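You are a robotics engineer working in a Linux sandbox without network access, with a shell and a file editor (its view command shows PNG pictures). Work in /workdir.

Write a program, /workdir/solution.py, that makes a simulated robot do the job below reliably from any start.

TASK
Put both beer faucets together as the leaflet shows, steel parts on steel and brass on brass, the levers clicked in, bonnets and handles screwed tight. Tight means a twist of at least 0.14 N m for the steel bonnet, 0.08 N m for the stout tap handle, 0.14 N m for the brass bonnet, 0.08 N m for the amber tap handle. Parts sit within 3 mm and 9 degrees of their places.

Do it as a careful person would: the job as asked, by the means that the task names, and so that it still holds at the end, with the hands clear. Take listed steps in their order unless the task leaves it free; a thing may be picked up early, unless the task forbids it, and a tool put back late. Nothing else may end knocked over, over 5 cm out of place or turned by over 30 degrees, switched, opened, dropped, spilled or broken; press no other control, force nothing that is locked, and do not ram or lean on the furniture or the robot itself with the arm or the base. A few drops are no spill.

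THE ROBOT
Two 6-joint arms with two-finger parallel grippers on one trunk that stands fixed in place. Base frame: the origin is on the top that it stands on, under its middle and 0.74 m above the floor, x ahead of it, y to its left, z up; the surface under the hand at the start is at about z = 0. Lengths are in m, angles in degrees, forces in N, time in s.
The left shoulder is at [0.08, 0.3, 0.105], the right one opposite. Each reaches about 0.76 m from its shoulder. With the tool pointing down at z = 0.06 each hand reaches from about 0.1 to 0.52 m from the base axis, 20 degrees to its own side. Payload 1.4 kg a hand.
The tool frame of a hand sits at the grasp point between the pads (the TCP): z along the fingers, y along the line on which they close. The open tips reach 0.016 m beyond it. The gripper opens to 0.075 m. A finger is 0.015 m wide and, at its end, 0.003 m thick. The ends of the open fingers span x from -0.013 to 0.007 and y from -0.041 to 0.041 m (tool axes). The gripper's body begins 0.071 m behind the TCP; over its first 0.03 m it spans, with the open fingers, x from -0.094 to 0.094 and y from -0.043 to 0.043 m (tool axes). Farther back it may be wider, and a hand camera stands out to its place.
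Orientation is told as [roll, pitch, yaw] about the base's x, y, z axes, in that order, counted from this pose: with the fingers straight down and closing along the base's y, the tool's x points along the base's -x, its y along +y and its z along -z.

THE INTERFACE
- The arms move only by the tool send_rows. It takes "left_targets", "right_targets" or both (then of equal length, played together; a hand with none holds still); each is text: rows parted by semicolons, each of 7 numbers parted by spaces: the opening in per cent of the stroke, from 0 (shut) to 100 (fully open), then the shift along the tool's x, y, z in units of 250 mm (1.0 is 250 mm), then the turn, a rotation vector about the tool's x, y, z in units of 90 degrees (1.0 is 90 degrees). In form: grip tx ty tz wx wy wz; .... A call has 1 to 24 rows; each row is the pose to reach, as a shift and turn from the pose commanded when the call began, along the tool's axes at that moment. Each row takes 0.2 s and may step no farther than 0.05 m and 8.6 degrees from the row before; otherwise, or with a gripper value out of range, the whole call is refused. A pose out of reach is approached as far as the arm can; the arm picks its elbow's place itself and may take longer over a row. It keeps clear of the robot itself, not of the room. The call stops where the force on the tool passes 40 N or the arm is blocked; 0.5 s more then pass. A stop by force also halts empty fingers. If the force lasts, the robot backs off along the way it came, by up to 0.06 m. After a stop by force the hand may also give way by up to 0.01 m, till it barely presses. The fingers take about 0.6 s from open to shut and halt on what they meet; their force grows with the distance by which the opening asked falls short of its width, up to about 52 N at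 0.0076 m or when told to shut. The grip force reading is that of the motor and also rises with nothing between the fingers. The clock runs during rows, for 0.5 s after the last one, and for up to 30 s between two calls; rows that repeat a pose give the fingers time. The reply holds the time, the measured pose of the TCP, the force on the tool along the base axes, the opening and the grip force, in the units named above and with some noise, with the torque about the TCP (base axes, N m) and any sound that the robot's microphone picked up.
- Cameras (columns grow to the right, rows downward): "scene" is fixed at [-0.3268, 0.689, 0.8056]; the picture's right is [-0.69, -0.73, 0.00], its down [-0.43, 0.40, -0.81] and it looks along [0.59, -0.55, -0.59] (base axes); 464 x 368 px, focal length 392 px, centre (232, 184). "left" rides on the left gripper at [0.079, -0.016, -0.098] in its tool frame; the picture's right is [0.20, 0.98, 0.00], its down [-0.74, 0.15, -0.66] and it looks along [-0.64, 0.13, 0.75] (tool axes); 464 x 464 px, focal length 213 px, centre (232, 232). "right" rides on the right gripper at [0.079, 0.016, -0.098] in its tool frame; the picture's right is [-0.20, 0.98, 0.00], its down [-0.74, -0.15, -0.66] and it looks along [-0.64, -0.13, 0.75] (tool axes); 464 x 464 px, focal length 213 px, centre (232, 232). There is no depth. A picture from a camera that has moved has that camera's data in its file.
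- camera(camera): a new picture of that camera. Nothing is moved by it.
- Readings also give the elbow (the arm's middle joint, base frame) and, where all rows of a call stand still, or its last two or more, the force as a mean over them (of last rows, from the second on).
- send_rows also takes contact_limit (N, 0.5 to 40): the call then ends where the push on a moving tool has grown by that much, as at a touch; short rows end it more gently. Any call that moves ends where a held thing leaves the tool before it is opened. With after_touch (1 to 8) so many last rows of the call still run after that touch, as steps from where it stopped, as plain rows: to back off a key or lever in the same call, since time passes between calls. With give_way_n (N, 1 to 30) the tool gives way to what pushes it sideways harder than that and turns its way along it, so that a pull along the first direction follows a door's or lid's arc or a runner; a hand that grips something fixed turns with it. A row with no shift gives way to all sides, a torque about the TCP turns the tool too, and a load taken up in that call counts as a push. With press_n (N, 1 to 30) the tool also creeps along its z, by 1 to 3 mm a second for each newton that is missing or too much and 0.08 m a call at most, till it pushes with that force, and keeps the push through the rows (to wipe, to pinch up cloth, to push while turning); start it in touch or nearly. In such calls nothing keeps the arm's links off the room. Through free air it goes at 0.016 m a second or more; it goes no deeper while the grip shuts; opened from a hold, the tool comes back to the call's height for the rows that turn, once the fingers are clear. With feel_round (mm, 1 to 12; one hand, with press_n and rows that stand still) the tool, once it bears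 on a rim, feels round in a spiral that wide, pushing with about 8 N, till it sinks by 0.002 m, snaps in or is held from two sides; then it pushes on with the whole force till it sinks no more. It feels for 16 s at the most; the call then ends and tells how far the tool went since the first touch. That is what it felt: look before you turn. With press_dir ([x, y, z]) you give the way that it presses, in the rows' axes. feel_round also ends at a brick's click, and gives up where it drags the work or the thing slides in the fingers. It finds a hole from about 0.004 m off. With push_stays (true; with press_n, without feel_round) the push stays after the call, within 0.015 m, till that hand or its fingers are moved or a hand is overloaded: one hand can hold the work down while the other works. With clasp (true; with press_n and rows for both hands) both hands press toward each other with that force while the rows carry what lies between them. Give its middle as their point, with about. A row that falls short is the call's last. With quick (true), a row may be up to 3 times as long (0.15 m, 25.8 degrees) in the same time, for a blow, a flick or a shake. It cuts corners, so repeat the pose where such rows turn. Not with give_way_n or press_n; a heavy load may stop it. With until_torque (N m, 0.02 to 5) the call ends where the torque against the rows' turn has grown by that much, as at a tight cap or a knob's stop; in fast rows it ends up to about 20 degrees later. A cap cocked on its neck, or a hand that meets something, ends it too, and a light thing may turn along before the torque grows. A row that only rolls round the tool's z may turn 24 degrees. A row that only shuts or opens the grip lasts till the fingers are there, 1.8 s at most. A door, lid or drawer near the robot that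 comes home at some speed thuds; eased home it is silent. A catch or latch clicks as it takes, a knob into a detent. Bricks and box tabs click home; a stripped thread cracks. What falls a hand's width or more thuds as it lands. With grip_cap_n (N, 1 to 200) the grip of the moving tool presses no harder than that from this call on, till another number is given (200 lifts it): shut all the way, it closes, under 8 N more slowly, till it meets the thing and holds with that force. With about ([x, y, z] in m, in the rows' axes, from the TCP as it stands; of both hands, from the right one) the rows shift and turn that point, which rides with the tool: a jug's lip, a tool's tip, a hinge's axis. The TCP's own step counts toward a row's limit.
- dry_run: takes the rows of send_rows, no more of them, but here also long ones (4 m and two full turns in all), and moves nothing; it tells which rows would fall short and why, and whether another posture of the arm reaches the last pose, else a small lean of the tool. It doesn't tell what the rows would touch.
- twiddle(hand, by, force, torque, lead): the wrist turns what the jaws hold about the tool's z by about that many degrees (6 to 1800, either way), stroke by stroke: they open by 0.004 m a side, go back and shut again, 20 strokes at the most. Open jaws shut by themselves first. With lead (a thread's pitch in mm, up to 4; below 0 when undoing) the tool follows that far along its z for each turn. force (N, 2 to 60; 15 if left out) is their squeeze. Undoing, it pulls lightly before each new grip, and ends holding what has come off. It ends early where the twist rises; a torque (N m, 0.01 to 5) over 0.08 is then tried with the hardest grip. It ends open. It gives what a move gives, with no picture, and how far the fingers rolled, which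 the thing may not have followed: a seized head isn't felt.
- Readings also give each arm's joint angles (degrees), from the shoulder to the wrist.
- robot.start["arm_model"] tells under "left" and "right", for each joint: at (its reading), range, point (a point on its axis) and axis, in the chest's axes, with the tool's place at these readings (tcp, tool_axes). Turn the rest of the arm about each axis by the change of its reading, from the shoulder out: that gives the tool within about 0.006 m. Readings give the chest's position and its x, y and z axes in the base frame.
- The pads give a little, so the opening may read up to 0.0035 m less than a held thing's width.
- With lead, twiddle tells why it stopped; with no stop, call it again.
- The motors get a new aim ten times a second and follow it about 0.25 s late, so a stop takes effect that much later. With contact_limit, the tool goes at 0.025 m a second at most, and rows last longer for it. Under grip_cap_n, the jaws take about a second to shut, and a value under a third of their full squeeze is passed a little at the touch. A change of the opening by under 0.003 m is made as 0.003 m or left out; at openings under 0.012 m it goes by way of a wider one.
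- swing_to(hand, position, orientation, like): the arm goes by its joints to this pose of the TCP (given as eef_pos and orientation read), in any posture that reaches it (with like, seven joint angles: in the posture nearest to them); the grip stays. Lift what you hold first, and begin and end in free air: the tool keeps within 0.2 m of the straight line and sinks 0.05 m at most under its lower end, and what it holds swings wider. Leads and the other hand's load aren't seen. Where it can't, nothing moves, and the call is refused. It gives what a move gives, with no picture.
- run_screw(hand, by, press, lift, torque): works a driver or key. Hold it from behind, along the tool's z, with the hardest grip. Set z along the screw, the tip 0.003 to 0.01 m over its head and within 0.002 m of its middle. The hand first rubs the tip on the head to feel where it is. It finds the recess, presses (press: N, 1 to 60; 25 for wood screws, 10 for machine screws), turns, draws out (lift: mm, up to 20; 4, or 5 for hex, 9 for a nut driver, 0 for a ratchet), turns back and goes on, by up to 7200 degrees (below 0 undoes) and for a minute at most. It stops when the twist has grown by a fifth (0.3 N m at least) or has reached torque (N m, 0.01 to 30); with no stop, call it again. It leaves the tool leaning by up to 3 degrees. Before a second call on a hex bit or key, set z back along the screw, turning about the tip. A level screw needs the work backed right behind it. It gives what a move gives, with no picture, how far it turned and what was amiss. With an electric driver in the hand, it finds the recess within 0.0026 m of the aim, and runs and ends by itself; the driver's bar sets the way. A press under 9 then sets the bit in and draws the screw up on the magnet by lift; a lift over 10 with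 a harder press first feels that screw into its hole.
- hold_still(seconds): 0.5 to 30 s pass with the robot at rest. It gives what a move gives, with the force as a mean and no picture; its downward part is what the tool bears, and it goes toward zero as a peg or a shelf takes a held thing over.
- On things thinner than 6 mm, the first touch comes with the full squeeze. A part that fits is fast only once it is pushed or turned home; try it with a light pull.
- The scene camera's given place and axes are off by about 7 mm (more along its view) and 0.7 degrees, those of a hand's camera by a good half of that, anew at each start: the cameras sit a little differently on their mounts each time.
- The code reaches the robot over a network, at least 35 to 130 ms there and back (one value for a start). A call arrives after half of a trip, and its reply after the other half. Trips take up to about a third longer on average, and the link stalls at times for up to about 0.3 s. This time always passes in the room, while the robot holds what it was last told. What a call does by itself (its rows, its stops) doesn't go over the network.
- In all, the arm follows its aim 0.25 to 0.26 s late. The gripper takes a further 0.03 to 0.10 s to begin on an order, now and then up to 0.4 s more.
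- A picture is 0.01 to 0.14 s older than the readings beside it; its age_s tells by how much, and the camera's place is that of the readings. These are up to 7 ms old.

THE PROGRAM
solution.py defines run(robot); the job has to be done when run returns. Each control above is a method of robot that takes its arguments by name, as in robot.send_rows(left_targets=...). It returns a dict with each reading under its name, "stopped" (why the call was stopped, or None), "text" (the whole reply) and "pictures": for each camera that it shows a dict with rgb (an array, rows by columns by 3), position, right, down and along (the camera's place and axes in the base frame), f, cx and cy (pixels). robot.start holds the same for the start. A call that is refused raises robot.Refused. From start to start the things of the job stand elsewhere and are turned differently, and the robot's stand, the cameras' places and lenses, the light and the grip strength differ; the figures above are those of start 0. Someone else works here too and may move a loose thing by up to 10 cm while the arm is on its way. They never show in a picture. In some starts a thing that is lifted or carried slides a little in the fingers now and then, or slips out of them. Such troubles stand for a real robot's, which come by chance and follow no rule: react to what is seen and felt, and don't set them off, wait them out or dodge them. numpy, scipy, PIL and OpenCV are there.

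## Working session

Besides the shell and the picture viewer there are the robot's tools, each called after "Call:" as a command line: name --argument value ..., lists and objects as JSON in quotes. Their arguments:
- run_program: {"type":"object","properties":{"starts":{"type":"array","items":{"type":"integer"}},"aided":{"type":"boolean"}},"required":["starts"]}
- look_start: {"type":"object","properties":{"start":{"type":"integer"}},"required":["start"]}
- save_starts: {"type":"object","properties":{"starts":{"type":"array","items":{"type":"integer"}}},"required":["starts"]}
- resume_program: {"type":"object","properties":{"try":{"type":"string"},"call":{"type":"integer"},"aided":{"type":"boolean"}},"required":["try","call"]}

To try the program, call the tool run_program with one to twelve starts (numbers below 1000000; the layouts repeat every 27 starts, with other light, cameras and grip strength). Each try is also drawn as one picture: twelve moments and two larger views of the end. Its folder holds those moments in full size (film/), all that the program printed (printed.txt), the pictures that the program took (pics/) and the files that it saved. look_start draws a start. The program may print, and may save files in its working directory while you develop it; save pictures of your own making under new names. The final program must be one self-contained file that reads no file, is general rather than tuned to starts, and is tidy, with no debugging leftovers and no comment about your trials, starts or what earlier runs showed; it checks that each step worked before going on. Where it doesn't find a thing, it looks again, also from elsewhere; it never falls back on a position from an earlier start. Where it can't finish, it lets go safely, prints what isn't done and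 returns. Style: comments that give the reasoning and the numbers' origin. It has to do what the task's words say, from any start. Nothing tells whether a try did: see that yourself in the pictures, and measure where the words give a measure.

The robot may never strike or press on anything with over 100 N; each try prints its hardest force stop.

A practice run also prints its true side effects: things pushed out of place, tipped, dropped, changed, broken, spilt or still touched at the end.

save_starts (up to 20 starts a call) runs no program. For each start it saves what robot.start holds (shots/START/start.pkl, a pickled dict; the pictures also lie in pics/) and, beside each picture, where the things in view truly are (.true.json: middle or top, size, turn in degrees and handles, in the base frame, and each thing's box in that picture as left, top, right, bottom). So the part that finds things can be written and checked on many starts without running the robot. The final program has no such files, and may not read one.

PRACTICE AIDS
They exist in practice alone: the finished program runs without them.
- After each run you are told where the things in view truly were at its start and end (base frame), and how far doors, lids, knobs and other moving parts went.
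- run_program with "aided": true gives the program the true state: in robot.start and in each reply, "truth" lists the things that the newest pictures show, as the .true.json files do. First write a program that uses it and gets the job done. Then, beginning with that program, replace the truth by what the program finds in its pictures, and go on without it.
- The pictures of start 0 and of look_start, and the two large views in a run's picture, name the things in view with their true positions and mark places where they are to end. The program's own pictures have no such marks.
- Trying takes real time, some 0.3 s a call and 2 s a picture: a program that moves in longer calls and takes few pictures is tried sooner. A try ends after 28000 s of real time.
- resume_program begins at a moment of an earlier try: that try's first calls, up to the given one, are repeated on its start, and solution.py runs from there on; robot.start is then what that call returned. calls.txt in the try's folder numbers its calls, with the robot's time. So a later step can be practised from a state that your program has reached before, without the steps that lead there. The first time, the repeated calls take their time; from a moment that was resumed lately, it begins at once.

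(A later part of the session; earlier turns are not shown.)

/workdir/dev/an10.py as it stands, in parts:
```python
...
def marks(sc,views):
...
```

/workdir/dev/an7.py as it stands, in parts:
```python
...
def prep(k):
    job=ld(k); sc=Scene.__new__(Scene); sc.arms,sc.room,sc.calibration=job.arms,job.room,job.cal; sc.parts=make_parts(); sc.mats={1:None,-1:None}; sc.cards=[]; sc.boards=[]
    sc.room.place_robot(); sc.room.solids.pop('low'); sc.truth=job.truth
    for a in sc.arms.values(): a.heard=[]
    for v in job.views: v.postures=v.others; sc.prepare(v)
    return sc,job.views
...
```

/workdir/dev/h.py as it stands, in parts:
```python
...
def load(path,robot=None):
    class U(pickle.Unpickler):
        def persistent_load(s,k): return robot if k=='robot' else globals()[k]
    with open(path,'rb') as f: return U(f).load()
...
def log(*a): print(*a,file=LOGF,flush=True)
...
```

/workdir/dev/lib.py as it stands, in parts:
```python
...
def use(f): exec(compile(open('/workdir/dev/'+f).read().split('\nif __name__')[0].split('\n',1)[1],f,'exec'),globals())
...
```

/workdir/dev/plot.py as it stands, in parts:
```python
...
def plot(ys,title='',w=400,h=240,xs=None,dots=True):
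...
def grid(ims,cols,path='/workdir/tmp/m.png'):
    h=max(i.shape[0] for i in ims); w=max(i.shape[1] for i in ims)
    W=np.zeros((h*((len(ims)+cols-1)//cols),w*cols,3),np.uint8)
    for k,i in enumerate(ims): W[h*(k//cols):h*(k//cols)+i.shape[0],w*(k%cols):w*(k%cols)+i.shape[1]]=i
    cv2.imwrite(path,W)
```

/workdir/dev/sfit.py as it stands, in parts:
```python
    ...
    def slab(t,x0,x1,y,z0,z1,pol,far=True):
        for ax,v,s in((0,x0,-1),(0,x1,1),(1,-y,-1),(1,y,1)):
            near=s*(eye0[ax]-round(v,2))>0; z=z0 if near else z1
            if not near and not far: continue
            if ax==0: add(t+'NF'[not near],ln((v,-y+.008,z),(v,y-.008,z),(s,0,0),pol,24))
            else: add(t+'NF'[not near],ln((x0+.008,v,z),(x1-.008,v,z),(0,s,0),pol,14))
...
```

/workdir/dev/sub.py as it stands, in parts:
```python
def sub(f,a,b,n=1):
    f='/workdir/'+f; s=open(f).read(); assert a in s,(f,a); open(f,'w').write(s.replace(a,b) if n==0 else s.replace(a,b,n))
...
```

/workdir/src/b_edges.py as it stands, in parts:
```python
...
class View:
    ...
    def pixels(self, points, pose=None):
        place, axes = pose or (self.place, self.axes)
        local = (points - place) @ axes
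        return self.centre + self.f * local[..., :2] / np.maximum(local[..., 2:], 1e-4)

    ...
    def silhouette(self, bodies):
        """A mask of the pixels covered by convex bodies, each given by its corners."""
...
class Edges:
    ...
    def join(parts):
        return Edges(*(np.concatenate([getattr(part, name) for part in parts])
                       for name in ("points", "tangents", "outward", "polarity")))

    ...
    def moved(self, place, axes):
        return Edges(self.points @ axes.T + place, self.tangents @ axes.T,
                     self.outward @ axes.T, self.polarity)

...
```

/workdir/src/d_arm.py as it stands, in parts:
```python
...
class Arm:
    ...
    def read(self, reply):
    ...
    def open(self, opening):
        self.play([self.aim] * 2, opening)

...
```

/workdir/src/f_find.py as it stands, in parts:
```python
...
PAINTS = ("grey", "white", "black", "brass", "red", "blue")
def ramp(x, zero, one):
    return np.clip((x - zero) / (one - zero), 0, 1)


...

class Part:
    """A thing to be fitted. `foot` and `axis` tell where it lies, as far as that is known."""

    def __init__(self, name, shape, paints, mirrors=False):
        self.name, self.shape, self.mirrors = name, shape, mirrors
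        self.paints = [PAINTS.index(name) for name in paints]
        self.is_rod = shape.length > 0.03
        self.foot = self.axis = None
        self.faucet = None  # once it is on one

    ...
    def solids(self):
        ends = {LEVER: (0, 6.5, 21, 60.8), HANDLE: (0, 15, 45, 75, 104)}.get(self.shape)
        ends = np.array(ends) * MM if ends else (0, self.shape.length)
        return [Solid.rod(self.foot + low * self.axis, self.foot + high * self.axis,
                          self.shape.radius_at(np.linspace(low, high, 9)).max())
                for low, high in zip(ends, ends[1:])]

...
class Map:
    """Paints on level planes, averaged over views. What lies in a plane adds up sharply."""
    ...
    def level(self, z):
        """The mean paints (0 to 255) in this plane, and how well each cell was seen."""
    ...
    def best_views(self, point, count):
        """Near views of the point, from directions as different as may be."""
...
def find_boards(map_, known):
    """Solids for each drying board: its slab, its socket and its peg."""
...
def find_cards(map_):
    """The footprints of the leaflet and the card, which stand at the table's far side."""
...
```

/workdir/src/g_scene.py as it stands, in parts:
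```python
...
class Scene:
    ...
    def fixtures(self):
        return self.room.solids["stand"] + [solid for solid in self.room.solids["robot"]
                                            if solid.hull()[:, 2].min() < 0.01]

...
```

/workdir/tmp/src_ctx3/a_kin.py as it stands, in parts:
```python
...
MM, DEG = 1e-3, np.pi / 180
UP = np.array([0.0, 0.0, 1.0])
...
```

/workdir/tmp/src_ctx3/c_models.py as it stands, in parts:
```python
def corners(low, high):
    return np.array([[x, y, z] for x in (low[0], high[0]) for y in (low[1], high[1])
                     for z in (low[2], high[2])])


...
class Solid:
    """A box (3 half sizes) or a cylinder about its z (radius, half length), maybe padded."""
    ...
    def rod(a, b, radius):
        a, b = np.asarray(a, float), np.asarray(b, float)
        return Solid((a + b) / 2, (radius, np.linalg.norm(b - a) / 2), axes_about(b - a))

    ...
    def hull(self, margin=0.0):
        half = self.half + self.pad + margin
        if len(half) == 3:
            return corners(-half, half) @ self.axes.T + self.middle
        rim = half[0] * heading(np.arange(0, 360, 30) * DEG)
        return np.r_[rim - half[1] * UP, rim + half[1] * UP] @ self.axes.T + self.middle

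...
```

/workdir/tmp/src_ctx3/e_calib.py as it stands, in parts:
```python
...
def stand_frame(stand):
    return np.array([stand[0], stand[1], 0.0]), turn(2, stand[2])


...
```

```bash
cd /workdir; cat dev/h.py dev/lib.py dev/an7.py dev/sub.py dev/st.py dev/why.py dev/an11.py; cat tmp/p.py; head -30 tmp/e.py; sed -n 180,186p src/b_edges.py; sed -n 1,8p src/c_models.py
```

```text
# ---------------- dev harness (not part of the final program) ----------------
import pickle,os,time,sys
np.set_printoptions(precision=2,suppress=True,linewidth=200)
VERBOSE=False
class Proxy:
    def __init__(s,robot):
        s.r=robot; s.start=robot.start; s.Refused=robot.Refused; s.n=0; s.truth={}; s.last=robot.start; s.log=[]; s.note(robot.start)
    def note(s,rep):
        if 'time' in rep: s.last=rep
        s.seen=rep.get('truth') or []
        if isinstance(s.seen,dict): s.seen=s.seen.get('things',[])
        for t in s.seen:
            L=s.truth.setdefault(t['name'],[]); two=t['name'] in('lever seat','bearing cup','drying board')
            if not two: L[:]=[t]; continue
            d=[np.linalg.norm(np.array(o['centre'])-t['centre']) for o in L]
            if d and min(d)<0.01: L[int(np.argmin(d))]=t
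            else: L.append(t)
    def __getattr__(s,name):
        f=getattr(s.r,name)
        def call(**k):
            s.n+=1; rep=f(**k); s.note(rep)
            if name=='dry_run' and 'short' in rep['text'] and VERBOSE: print('DRY',rep['text'][:260],len(str(k).split(';')),str(k).split(';')[-1])
            return rep
        return call
class P_(pickle.Pickler):
    def persistent_id(s,o):
        if isinstance(o,Proxy): return 'robot'
        if isinstance(o,Shape): return next(n for n in('SEAT','CUP','COLLAR','BONNET','LEVER','HANDLE') if globals()[n].length==o.length)
        if isinstance(o,type) and globals().get(o.__name__) is o and o.__name__!='Rotation': return o.__name__
        return None
def dump(o,path):
    with open(path,'wb') as f: P_(f).dump(o)
def load(path,robot=None):
    class U(pickle.Unpickler):
        def persistent_load(s,k): return robot if k=='robot' else globals()[k]
    with open(path,'rb') as f: return U(f).load()
def startno(): return os.path.basename(os.getcwd()).split('start')[-1]
def checkpoint(job,name):
    r=job.scene.robot; job.scene.calibration.sightings=[]; dump((job,r.n,r.truth),f'/workdir/ck/{name}_{startno()}.pkl'); print('CK',name,os.path.basename(os.getcwd()),'call',r.n,'t',r.last['time'])
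def restore(robot,name):
    r=Proxy(robot); job,r.n,r.truth=load(f'/workdir/ck/{name}_{startno()}.pkl',r); return job
def snap(view,name): cv2.imwrite(name+'.png',view.rgb[...,::-1].astype(np.uint8))

def log(*a): print(*a,file=LOGF,flush=True)
LOGF=open('log.txt','w') if 'start' in os.path.basename(os.getcwd()) else sys.stdout
HOOKS={}
def hook(name,*a):
    if name in HOOKS: HOOKS[name](*a)
TN={'amber handle':'amber tap handle','stout handle':'stout tap handle','first cup':'bearing cup','second cup':'bearing cup','first seat':'lever seat','second seat':'lever seat'}
def true_of(robot,part,near):
    L=[t for t in robot.seen if t['name']==TN.get(part.name,part.name)]
    return min(L,key=lambda t:np.linalg.norm(t['centre']-near)) if L else None
def overlay(v,items,name,half=40,z=6):
    c=v.pixels(items[0][1]+items[0][2]*min(items[0][0].length/2,0.03))
    M=np.array([[z,0,z*(half-c[0])],[0,z,z*(half-c[1])]]); im=cv2.warpAffine(v.rgb,M,(2*half*z,)*2,flags=cv2.INTER_CUBIC).clip(0,255).astype(np.uint8)[...,::-1].copy()
    for (shape,place,axis),col in zip(items,[(0,0,255),(0,255,0),(255,255,0)]):
        axes=axes_about(axis); e=shape.edges((v.place-place)@axes,1.5*MM).moved(place,axes)
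        for a in v.pixels(e.points)@M[:,:2].T+M[:,2]: cv2.circle(im,tuple((a*16).astype(int)),14,col,-1,cv2.LINE_AA,4)
    cv2.imwrite(name+'.png',im)
import glob,sys
sys.path.insert(0,'/workdir/dev')
for _f in sorted(glob.glob('/workdir/src/*.py'))+['/workdir/dev/h.py']: exec(compile(open(_f).read(),_f,'exec'))
import plot
if 'Job' not in globals():
    class Job: pass
def use(f): exec(compile(open('/workdir/dev/'+f).read().split('\nif __name__')[0].split('\n',1)[1],f,'exec'),globals())
def ld(k,name='sur'):
    job,n,truth=load(f'/workdir/ck/{name}_{k}.pkl'); job.truth=truth
    for v in getattr(job,'views',[]): v.rgb=v.rgb.astype(np.float32)
    return job
exec(open('/workdir/dev/lib.py').read())
TN={'amber handle':'amber tap handle','stout handle':'stout tap handle','first cup':'bearing cup','second cup':'bearing cup','first seat':'lever seat','second seat':'lever seat'}
def prep(k):
    job=ld(k); sc=Scene.__new__(Scene); sc.arms,sc.room,sc.calibration=job.arms,job.room,job.cal; sc.parts=make_parts(); sc.mats={1:None,-1:None}; sc.cards=[]; sc.boards=[]
    sc.room.place_robot(); sc.room.solids.pop('low'); sc.truth=job.truth
    for a in sc.arms.values(): a.heard=[]
    for v in job.views: v.postures=v.others; sc.prepare(v)
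    return sc,job.views
if __name__=='__main__':
    ims=[]
    for k in sys.argv[1:]:
        sc,views=prep(k); t0=time.time(); Q={}; fp=find_part
        def find_part(m,p,*a):
            global M; M=m; r=fp(m,p,*a); Q[p.name]=r[0]; return r
        sc.take_stock(views); find_part=fp; E=[]; m=M; parts=sc.parts; dump((sc,0,sc.truth),f'/workdir/ck/sc_{k}.pkl') if not setattr(sc.calibration,'sightings',[]) else 0
        for p in parts:
            T=sc.truth.get(TN.get(p.name,p.name),[])
            if p.foot is None or not T: E.append(None); continue
            t=min(T,key=lambda t:np.linalg.norm(p.middle()-t['centre'])); E.append((p.middle()-t['centre'],t))
        C=np.array([e[1]['centre'] for e in E if e]); D=np.array([e[0] for e in E if e]); rig=lambda x,c:x[:3]+np.cross(x[3:],c-[0.27,0,0])
        X=least_squares(lambda x:(rig(x,C)-D).ravel()/MM,np.zeros(6),loss='soft_l1').x; print('==',k,len(sc.cards),len(sc.boards),'%.0fs'%(time.time()-t0),'q',np.array(list(Q.values())))
        for p,e in zip(parts,E):
            if e is None: print('  ',p.name,'MISSING',p.foot); continue
            d=(e[0]-rig(X,np.array(e[1]['centre'])))/MM; tl=np.arccos(p.axis[2])/DEG-e[1]['tilt']
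            if np.abs(d).max()>2.2 or abs(tl)>3: print('  %-13s'%p.name,d.round(1),'tilt %.1f'%tl,(p.middle()/MM).round())
        P=m.level(0.009)[0]; im=np.clip(P[...,0:1]*[.5,.5,.5]+P[...,1:2]*.5-P[...,2:3]*.3+P[...,3:4]*[0,.8,1]+P[...,4:5]*[0,0,1]+P[...,5:6]*[1,0,0],0,255).astype(np.uint8)
        for S,col in[(sc.cards,(255,0,255)),(sc.boards,(0,255,0))]+[(p.solids(),(0,255,0)) for p in parts if p.foot is not None]:
            for s in S: cv2.drawContours(im,cv2.findContours(m.footprint([s],1.5*MM).astype(np.uint8),0,1)[0],-1,col,1)
        ims.append(im[::-1,::-1])
    plot.grid(ims,2,'/workdir/tmp/m%s.png'%sys.argv[1])
def sub(f,a,b,n=1):
    f='/workdir/'+f; s=open(f).read(); assert a in s,(f,a); open(f,'w').write(s.replace(a,b) if n==0 else s.replace(a,b,n))
def cut(f,a,b,new):
    f='/workdir/'+f; s=open(f).read(); i=s.index(a); j=s.index(b,i) if b else len(s); open(f,'w').write(s[:i]+new+s[j:])
import sys; exec(open('/workdir/dev/lib.py').read())
def show(job,truth):
    for p in job.scene.parts:
        T=truth.get(TN.get(p.name,p.name),[])
        if p.foot is None: print(p.name,None,[t['centre'] for t in T]); continue
        t=min(T,key=lambda t:np.linalg.norm(t['centre']-p.middle())) if T else None
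        print(p.name,p.middle()/MM,'ax',p.axis,'low %.1f'%(p.lowest()/MM),t and (p.middle()-t['centre'])/MM,t and t['tilt'])
if __name__=='__main__':
    job,n,truth=load(sys.argv[1]); show(job,truth); print([f.rim/MM for f in job.faucets])
import sys; exec(open('/workdir/dev/lib.py').read())
def why(job,part,holds=None,op=10*MM,top=12):
    room=job.room if hasattr(job,'room') else job; out=[]
    for arm in room.arms.values():
        for hold,spins,width,merit in holds or holds_for(part):
            tcps,axes=hold.tool(part.foot,spins,part_frame(part.axis)); q=arm.motors_for(tcps,axes); jr=joint_room(q)
            for k in np.flatnonzero(jr>0.7*DEG):
                g=room.clearance(arm,q[k],width+op,NO_LOAD,[part.name],True)[0]; out.append((g,arm,hold,spins[k],q[k],jr[k],width+op))
    for arm in room.arms.values():
        L=sorted([o for o in out if o[1] is arm],key=lambda o:-min(o[0],o[5]/DEG*MM))[:top]; print(arm.name,len([o for o in out if o[1] is arm]))
        for g,arm,hold,spin,q,jr,w in L:
            P,R=room.balls(arm,q,w,NO_LOAD); best=min([((s.distance(P[4:])-R[4:]).min(),n,4+(s.distance(P[4:])-R[4:]).argmin()) for n,S in room.solids.items() if n!=part.name for s in S]+[((P[4:,2]-R[4:]+5*MM*(R[4:]<5*MM)).min(),'floor',4+(P[4:,2]-R[4:]).argmin())])
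            print('  gap %.1f lean %.0f bank %.0f spin %.0f room %.0f'%(g/MM,hold.lean/DEG,hold.bank/DEG,spin/DEG,jr/DEG),(q/DEG).round().astype(int),'%s %.1f ball %d'%(best[1],best[0]/MM,best[2]))
if __name__=='__main__':
    job,n,truth=load(sys.argv[1]); sc=getattr(job,'scene',job); why(sc.room,next(p for p in sc.parts if p.name==sys.argv[2]),top=int(sys.argv[3]))
exec(open('/workdir/dev/lib.py').read())
for k in sys.argv[1:]:
    sc,_,truth=load(f'/workdir/ck/sc_{k}.pkl'); pl=Planner(sc); p,A=stand_frame(sc.calibration.stand)
    F=[Faucet(m,b,p+A@(NECK_RIM*[1,s,1])) for m,b,s in(('steel','stout',1),('brass','amber',-1))]; P={p.name:p for p in sc.parts}; print('==',k,sc.calibration.stand)
    for kind in('seat','lever','cup','bonnet','collar','handle'):
        for i,f in enumerate(F):
            part=P[(('first','second')[i] if kind in('seat','cup') else f.beer if kind=='handle' else f.metal)+' '+kind]
            if part.foot is None: continue
            t0=time.time(); L=pl.picks(part,sc.arms.values(),f); s='%-13s %s '%(part.name,(part.middle()/MM).round()[:2]); d=lambda p:'%s lean %.0f op %.0f merit %.2f'%(p.arm.name,p.hold.lean/DEG,p.opening/MM,p.merit)
            if L:
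                if L[0].merit<0.5: print(s,d(L[0]))
            else:
                L=pl.picks(part,sc.arms.values()); r=next(pl.resting_places(part,L[0],f),None) if L else None
                print(s,'STAGE',d(L[0]) if L else 'NO PICK',None if r is None else (r[0]/MM).round(),'%.1fs'%(time.time()-t0))
            sc.put(part,f.at(FITTINGS[part.shape].home)); part.faucet=f
            if kind in('bonnet','handle') and len(sys.argv)<5:
                for a in sc.arms.values():
                    H=[Hold.from_end(l*DEG,4*MM) for l in(15,22,30,38,45)] if kind=='bonnet' else [Hold.from_side(l*DEG,70*MM,9*MM) for l in(35,45,55,65,75,90)]
                    print('   sweep',part.name,a.name,[int(-np.diff(pl.sweep(a,h,f,FITTINGS[part.shape].home,0.04,[part.name]))[0]/DEG) for h in H])
exec(open('/workdir/dev/lib.py').read()); use('an7.py')
ims=[]
for k,name in((2,'steel lever'),(3,'steel lever'),(9,'steel lever'),(12,'steel lever')):
    sc,views=prep(k); m=Map(views); P=np.array(sc.truth[name][0]['centre'])
    if k!=2: P=np.array([0.36,0.25,0.01]) if k==3 else np.array([0.2,0,0.01])
    for v in m.best_views(P,3):
        light=np.log(v.rgb.mean(-1)+25); g=lambda im,s:cv2.GaussianBlur(im,(0,0),s)
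        d=g(abs(g(light,0.6)-g(light,1.8)),1.0); c=v.pixels(P); M=np.array([[2,0,130-2*c[0]],[0,2,130-2*c[1]]])
        ims+=[cv2.warpAffine(x,M,(260,260)).clip(0,255).astype(np.uint8) for x in(v.rgb[...,::-1].copy(),np.dstack([255*ramp(d,0.02,0.1)]*3))]
plot.grid(ims,6)
import sys; sys.path.insert(0,'/workdir/dev')
from sub import *
sub('src/j_job.py','''        arm.lean_on(-5 * UP)  # a lever that was pulled stays 1 mm up
''','')
cut('src/j_job.py','    def straighten(self','    def screw','''    def straighten(self, part):
        """Stands a handle upright: its lever stays wherever it is left within some 3 degrees."""
        arm, hold, facings = self.regrip(part, THREADS[HANDLE].running_holds, 2 * HANDLE.radius, 90 * DEG)
        opening, ends = arm.opening, facings[[0, -1]]
        for _ in range(3):
            # The jaws centre it along one line at a time, and the camera judges one at a time.
            for before, facing in (ends[[0, 0]], ends):
                self.stroke(arm, hold, part.foot, before, facing)
                self.take_hold(arm, hold, part, 15)
                arm.settle(*hold.tool(part.foot, facing), TIP_CORNERS.mean(0), 0.6 * MM)
                arm.open(opening)
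            views = [arm.look()]
            self.stroke(arm, hold, part.foot, ends[1], ends[0])
            views.append(arm.look())
            foot, axis, _ = part.fit(views, part.foot, UP, 1.5 * MM, 2 * DEG, (8, 5, 3, 2, 1.5),
                                     by_paint=False)
            off = level_distance(foot + HANDLE.length / 2 * axis, part.foot)
            log(f"straight {off / MM:.1f}", (foot - part.foot) / MM, axis / DEG, _)
            hook("straight", self, part, views, foot, axis)
            if off < 1.6 * MM:
                break
        self.withdraw(arm, hold, opening, part.faucet)
        if off > 3 * MM:
            raise Trouble(f"the {part.name} stands {off / MM:.0f} mm off")

''')
                                   slope.T @ (weight * gap) - x * spread**-2)
        x = x + step
        good = (abs(gap - slope @ step) < 0.8) & (height > EDGE_FLOOR)
        share, count = good.mean(), good.sum()
    return Fit(x, information, share, count)


def corners(low, high):
    return np.array([[x, y, z] for x in (low[0], high[0]) for y in (low[1], high[1])
                     for z in (low[2], high[2])])


def ray_hits_box(eye, points, low, high):
```

View /workdir/start0/pics/000_scene.png

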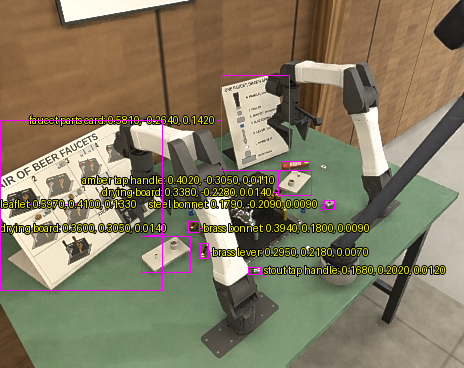

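```bash
cd /workdir; cat dev/plot.py | head -40; time python dev/an7.py 2 3; ls runs | tail -12; ls runs/056_start2 | head -50
```

```text
import cv2,numpy as np
COL=[(0,0,220),(0,150,0),(220,0,0),(0,160,220),(200,0,200),(160,160,0),(0,0,0)]
def plot(ys,title='',w=400,h=240,xs=None,dots=True):
    im=np.full((h,w,3),255,np.uint8); ys=[np.asarray(y,float) for y in ys]
    xs=[np.arange(len(y)) for y in ys] if xs is None else [np.asarray(x,float) for x in xs]
    lo,hi=min(np.nanmin(y) for y in ys),max(np.nanmax(y) for y in ys); hi+=1e-9; a,b=min(x.min() for x in xs),max(x.max() for x in xs)+1e-9
    if lo<0<hi: yy=int(h-15-(0-lo)/(hi-lo)*(h-35)); cv2.line(im,(0,yy),(w,yy),(200,200,200))
    for k,(x,y) in enumerate(zip(xs,ys)):
        p=np.c_[35+(x-a)/(b-a)*(w-45),h-15-(y-lo)/(hi-lo)*(h-35)]; p=p[np.isfinite(p).all(1)].astype(np.int32)
        if dots!='only': cv2.polylines(im,[p],False,COL[k%7],1,cv2.LINE_AA)
        if dots:
            for q in p: cv2.circle(im,tuple(map(int,q)),2,COL[k%7],-1)
    for t,p in[(title,(60,12)),('%.3g'%hi,(0,25)),('%.3g'%lo,(0,h-15)),('%.3g'%a,(35,h-2)),('%.3g'%b,(w-45,h-2))]: cv2.putText(im,t,p,0,0.4,(0,0,0))
    return im
def grid(ims,cols,path='/workdir/tmp/m.png'):
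    h=max(i.shape[0] for i in ims); w=max(i.shape[1] for i in ims)
    W=np.zeros((h*((len(ims)+cols-1)//cols),w*cols,3),np.uint8)
    for k,i in enumerate(ims): W[h*(k//cols):h*(k//cols)+i.shape[0],w*(k%cols):w*(k%cols)+i.shape[1]]=i
    cv2.imwrite(path,W)
== 2 2 6 44s q [0.74 0.53 0.54 0.76 0.64 0.69 0.57 0.86 0.45 0.62 0.46 0.82]
== 3 2 6 40s q [0.67 0.44 0.66 0.75 0.52 0.62 0.17 0.87 0.83 0.6  0.56 0.82]
   second cup MISSING None
049_start0
050_start0
051_start0
052_start0
053_start0
054_start0
055_start0
056_start1
056_start2
056_start3
056_start4
057_start3
0228_hold.pkl
0228_hold.png
0232_over.pkl
0232_over.png
0250_done.png
0316_hold.pkl
0316_hold.png
0320_over.pkl
0320_over.png
0337_done.png
calls.txt
ck0.pkl
ck1.pkl
ck2.pkl
film
film.png
log.txt
mis269.pkl
mis337.pkl
pics
printed.txt
solution.py
real	1m30.213s
user	1m34.044s
sys	0m1.917s
```

View /workdir/tmp/m2.png

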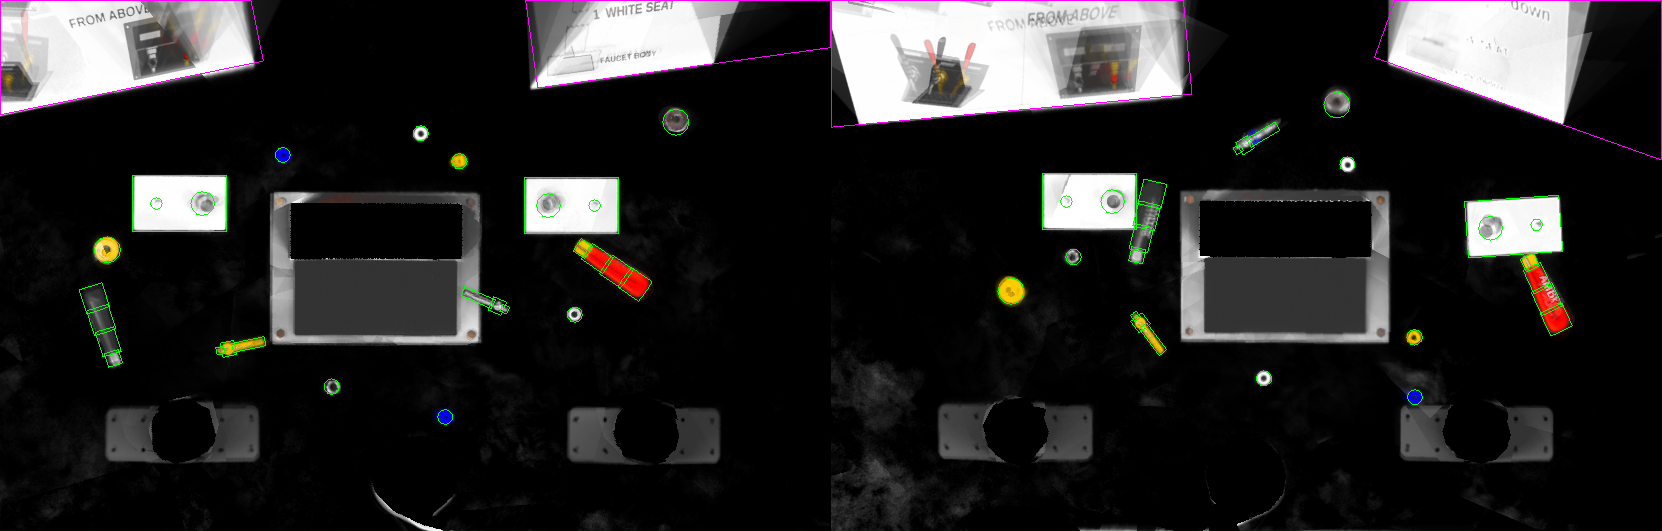

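```bash
cd /workdir; ls shots shots/2 shots/2/pics | head -60; python - <<'E'
exec(open('/workdir/dev/lib.py').read())
for k in (0,1,2,3,5,6,8,9,10,11,12,13):
    sc,_,truth=load(f'/workdir/ck/sc_{k}.pkl')
    s=[]
    for n,L in truth.items():
        for t in L:
            if any(w in n for w in('seat','cup','lever','bonnet','collar','handle')): s.append('%s(%d,%d,%d|%d)'%(''.join(w[:2] for w in n.split()),*(np.array(t['centre'])/MM).round(),t['tilt']))
    print(k,' '.join(s))
E
```

```text
shots:
0
1
10
11
12
13
2
3
4
5
6
8
9

shots/2:
pics
start.pkl

shots/2/pics:
000_left.json
000_left.png
000_left.true.json
000_right.json
000_right.png
000_right.true.json
000_scene.json
000_scene.png
000_scene.true.json
0 becu(450,145,6|0) becu(218,-126,6|0) lese(326,-376,5|0) lese(99,-3,5|0) stle(339,-99,9|99) stbo(179,-209,9|0) sttaha(168,202,12|87) brle(232,292,7|94) brbo(394,180,9|0) amtaha(402,-305,11|88) stco(433,-18,7|0) brco(434,-65,7|0)
1 lese(424,169,5|0) lese(482,-186,5|0) stco(440,54,7|0) becu(500,-296,6|0) becu(209,212,6|0) stbo(133,-151,9|0) sttaha(147,2,13|90) brle(217,132,7|94) brbo(280,133,9|0) amtaha(332,-225,11|88) stle(423,18,7|94) brco(433,-39,7|0)
2 becu(423,172,6|0) becu(84,-40,6|0) stbo(469,-340,9|0) sttaha(199,406,11|88) brle(175,225,7|94) brbo(299,401,9|0) amtaha(279,-257,11|88) lese(218,-209,5|0) lese(453,-8,5|0) stle(235,-92,8|88) stco(123,107,7|0) brco(417,-57,7|0)
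3 stco(288,227,7|0) lese(409,-131,5|0) lese(131,-23,5|0) stbo(487,-116,9|0) sttaha(333,133,12|87) brle(189,128,7|94) brbo(243,307,9|0) amtaha(243,-387,11|88) stle(443,-13,15|90) becu(108,-219,6|0) becu(444,-9,6|0) brco(185,-217,7|0)
5 lese(80,99,5|0) lese(47,-145,5|0) becu(354,159,6|0) becu(112,-232,6|0) stco(86,-1,7|0) stle(336,-167,7|94) stbo(169,-286,9|0) sttaha(307,218,21|87) brle(215,364,7|94) brbo(146,268,9|0) amtaha(271,-388,11|88) brco(370,-54,7|0)
6 lese(458,-87,5|0) lese(282,-368,5|0) becu(254,275,6|0) becu(256,-453,6|0) stco(131,65,7|0) brco(161,-55,7|0) stle(264,-297,7|94) stbo(102,-132,9|0) sttaha(175,166,11|88) brle(333,333,7|94) amtaha(341,-220,12|87) brbo(161,228,9|0)
8 lese(292,314,5|0) lese(125,-102,5|0) stco(176,211,7|0) becu(253,-246,6|0) becu(103,197,6|0) brco(509,-49,7|0) stle(437,-275,11|79) stbo(278,-294,9|0) sttaha(412,92,11|88) brle(275,201,7|94) brbo(106,17,9|0) amtaha(335,-399,11|88)
9 becu(292,291,6|0) becu(279,-283,6|0) stco(254,245,7|0) lese(418,-222,5|0) lese(239,207,5|0) stle(440,-34,7|94) stbo(129,-210,9|0) sttaha(212,205,11|88) brle(356,265,7|94) brbo(148,57,9|0) amtaha(270,-304,11|88) brco(166,-276,7|0)
10 stco(321,416,7|0) lese(7,-161,5|0) lese(145,224,5|0) becu(448,-131,6|0) becu(180,177,6|0) brco(95,14,7|0) stle(83,-133,7|94) stbo(335,-361,9|0) sttaha(226,275,21|88) brle(361,334,7|94) brbo(402,103,9|0) amtaha(332,-143,12|87)
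11 stco(195,229,7|0) becu(466,-154,6|0) becu(131,32,6|0) stle(435,-138,7|94) stbo(89,-121,9|0) sttaha(391,250,11|88) brle(214,121,7|94) lese(291,94,5|0) lese(115,-61,5|0) brbo(411,64,9|0) amtaha(417,-26,13|90) brco(119,-363,7|0)
12 becu(362,149,6|0) becu(359,-373,6|0) stco(474,80,7|0) lese(341,-157,5|0) lese(265,-157,5|0) brco(126,-67,7|0) stle(290,-389,7|94) sttaha(163,291,11|88) brle(233,357,7|94) brbo(149,109,9|0) amtaha(182,-306,11|88) stbo(452,-26,9|0)
13 stco(173,241,7|0) lese(146,-143,5|0) lese(335,-103,5|0) becu(131,-250,6|0) becu(104,-9,6|0) brco(71,39,7|0) stle(391,-86,7|94) stbo(338,-293,9|0) sttaha(226,214,13|90) brle(126,25,7|94) brbo(98,427,9|0) amtaha(319,-217,11|88)
```

```bash
cd /workdir; grep -h "slipped\|MISHAP" runs/05*/log.txt | cut -c1-170 | sort | uniq -c | head -30; cat > tmp/e.py <<'E'
import sys; sys.path.insert(0,'/workdir/dev')
from sub import *
sub('src/f_find.py','''class Part:
''','''def disc(radius):
    return cv2.getStructuringElement(cv2.MORPH_ELLIPSE, (2 * radius + 1,) * 2)


def repaint(view, bright, dark, marks):
    """Tells grey parts from the colourless fixtures that they lie on, given as solids.

    On a dark one a part is what isn't black. On a bright one it is what has fine shading,
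    away from the fixture's own edges and marks.
    """
    def covered(solids, margin):
        return view.silhouette([solid.hull(margin) for solid in solids])

    def blurred(image, width):
        return cv2.GaussianBlur(image, (0, 0), width)

    grey, black = (view.paints[..., PAINTS.index(name)] for name in ("grey", "black"))
    light = np.log(view.rgb.mean(-1) + 25)
    shading = ramp(blurred(abs(blurred(light, 0.6) - blurred(light, 1.8)), 1), 0.02, 0.1)
    tops = [Solid(slab.middle + slab.half * UP, slab.half * [1, 1, 0], slab.axes) for slab in bright]
    plain = cv2.erode(covered(tops, 0), disc(4)) > cv2.dilate(covered(dark + marks, 0.5 * MM), disc(4))
    on_bright, on_dark = (cv2.dilate(covered(solids, 0.5 * MM), disc(1)) > 0 for solids in (bright, dark))
    on_dark &= ~on_bright | (cv2.erode(covered(dark, 0), disc(2)) > 0)
    grey[:] = np.where(on_dark, grey - np.minimum(2.0 * black, grey),
                       np.where(on_bright, grey * cv2.erode(shading, disc(1)) * plain, grey))


class Part:
''')
E
python tmp/e.py; cat > tmp/p.py <<'E'
exec(open('/workdir/dev/lib.py').read()); use('an7.py')
ims=[]
for k in (2,8):
    sc,views=prep(k); m=Map(views); boards=sum(find_boards(m,sc.fixtures()+find_cards(m)),[]); st=sc.room.solids['stand']
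    bolts=[Solid.rod(p,p+7*MM*UP,6*MM).moved(*stand_frame(sc.calibration.stand)) for p in corners((-85*MM,-122*MM,0),(85*MM,122*MM,0))[::2]]
    P=np.array(sc.truth['steel lever'][0]['centre'])
    for v in views: repaint(v,[st[0]]+boards[::3],[st[1]]+[s for s in sc.room.solids['robot'] if len(s.half)==3],bolts+boards[1::3]+boards[2::3]+st[2:])
    for v in m.best_views(P,3):
        c=v.pixels(P); M=np.array([[2,0,130-2*c[0]],[0,2,130-2*c[1]]])
        ims+=[cv2.warpAffine(x,M,(260,260)).clip(0,255).astype(np.uint8) for x in(v.rgb[...,::-1].copy(),np.dstack([v.paints[...,0]]*3))]
    m=Map(views); cv2.imwrite(f'/workdir/tmp/g{k}.png',m.level(0.009)[0][::-1,::-1,0].astype(np.uint8))
plot.grid(ims,6); a=cv2.imread('/workdir/tmp/m.png'); b=np.hstack([cv2.imread(f'/workdir/tmp/g{k}.png')[:,25:805] for k in (2,8)]); cv2.imwrite('/workdir/tmp/m.png',np.vstack([a,b]))
E
python tmp/p.py
```

```text
      1 MISHAP 243 the first seat isn't where it lay | take < fetch < place < fit 
      1 MISHAP 269 the second seat wasn't in the jaws (0.0 mm) | take < fetch < place < fit 
      1 MISHAP 306 the steel lever has left its faucet | take_hold < click < fit < insist 
      5 MISHAP 328 no hand can get at the steel lever | fetch < place < fit < insist 
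      6 MISHAP 337 no hand can get at the steel lever | fetch < place < fit < insist 
      6 MISHAP 445 no hand can get at the first cup | fetch < place < fit < insist 
```

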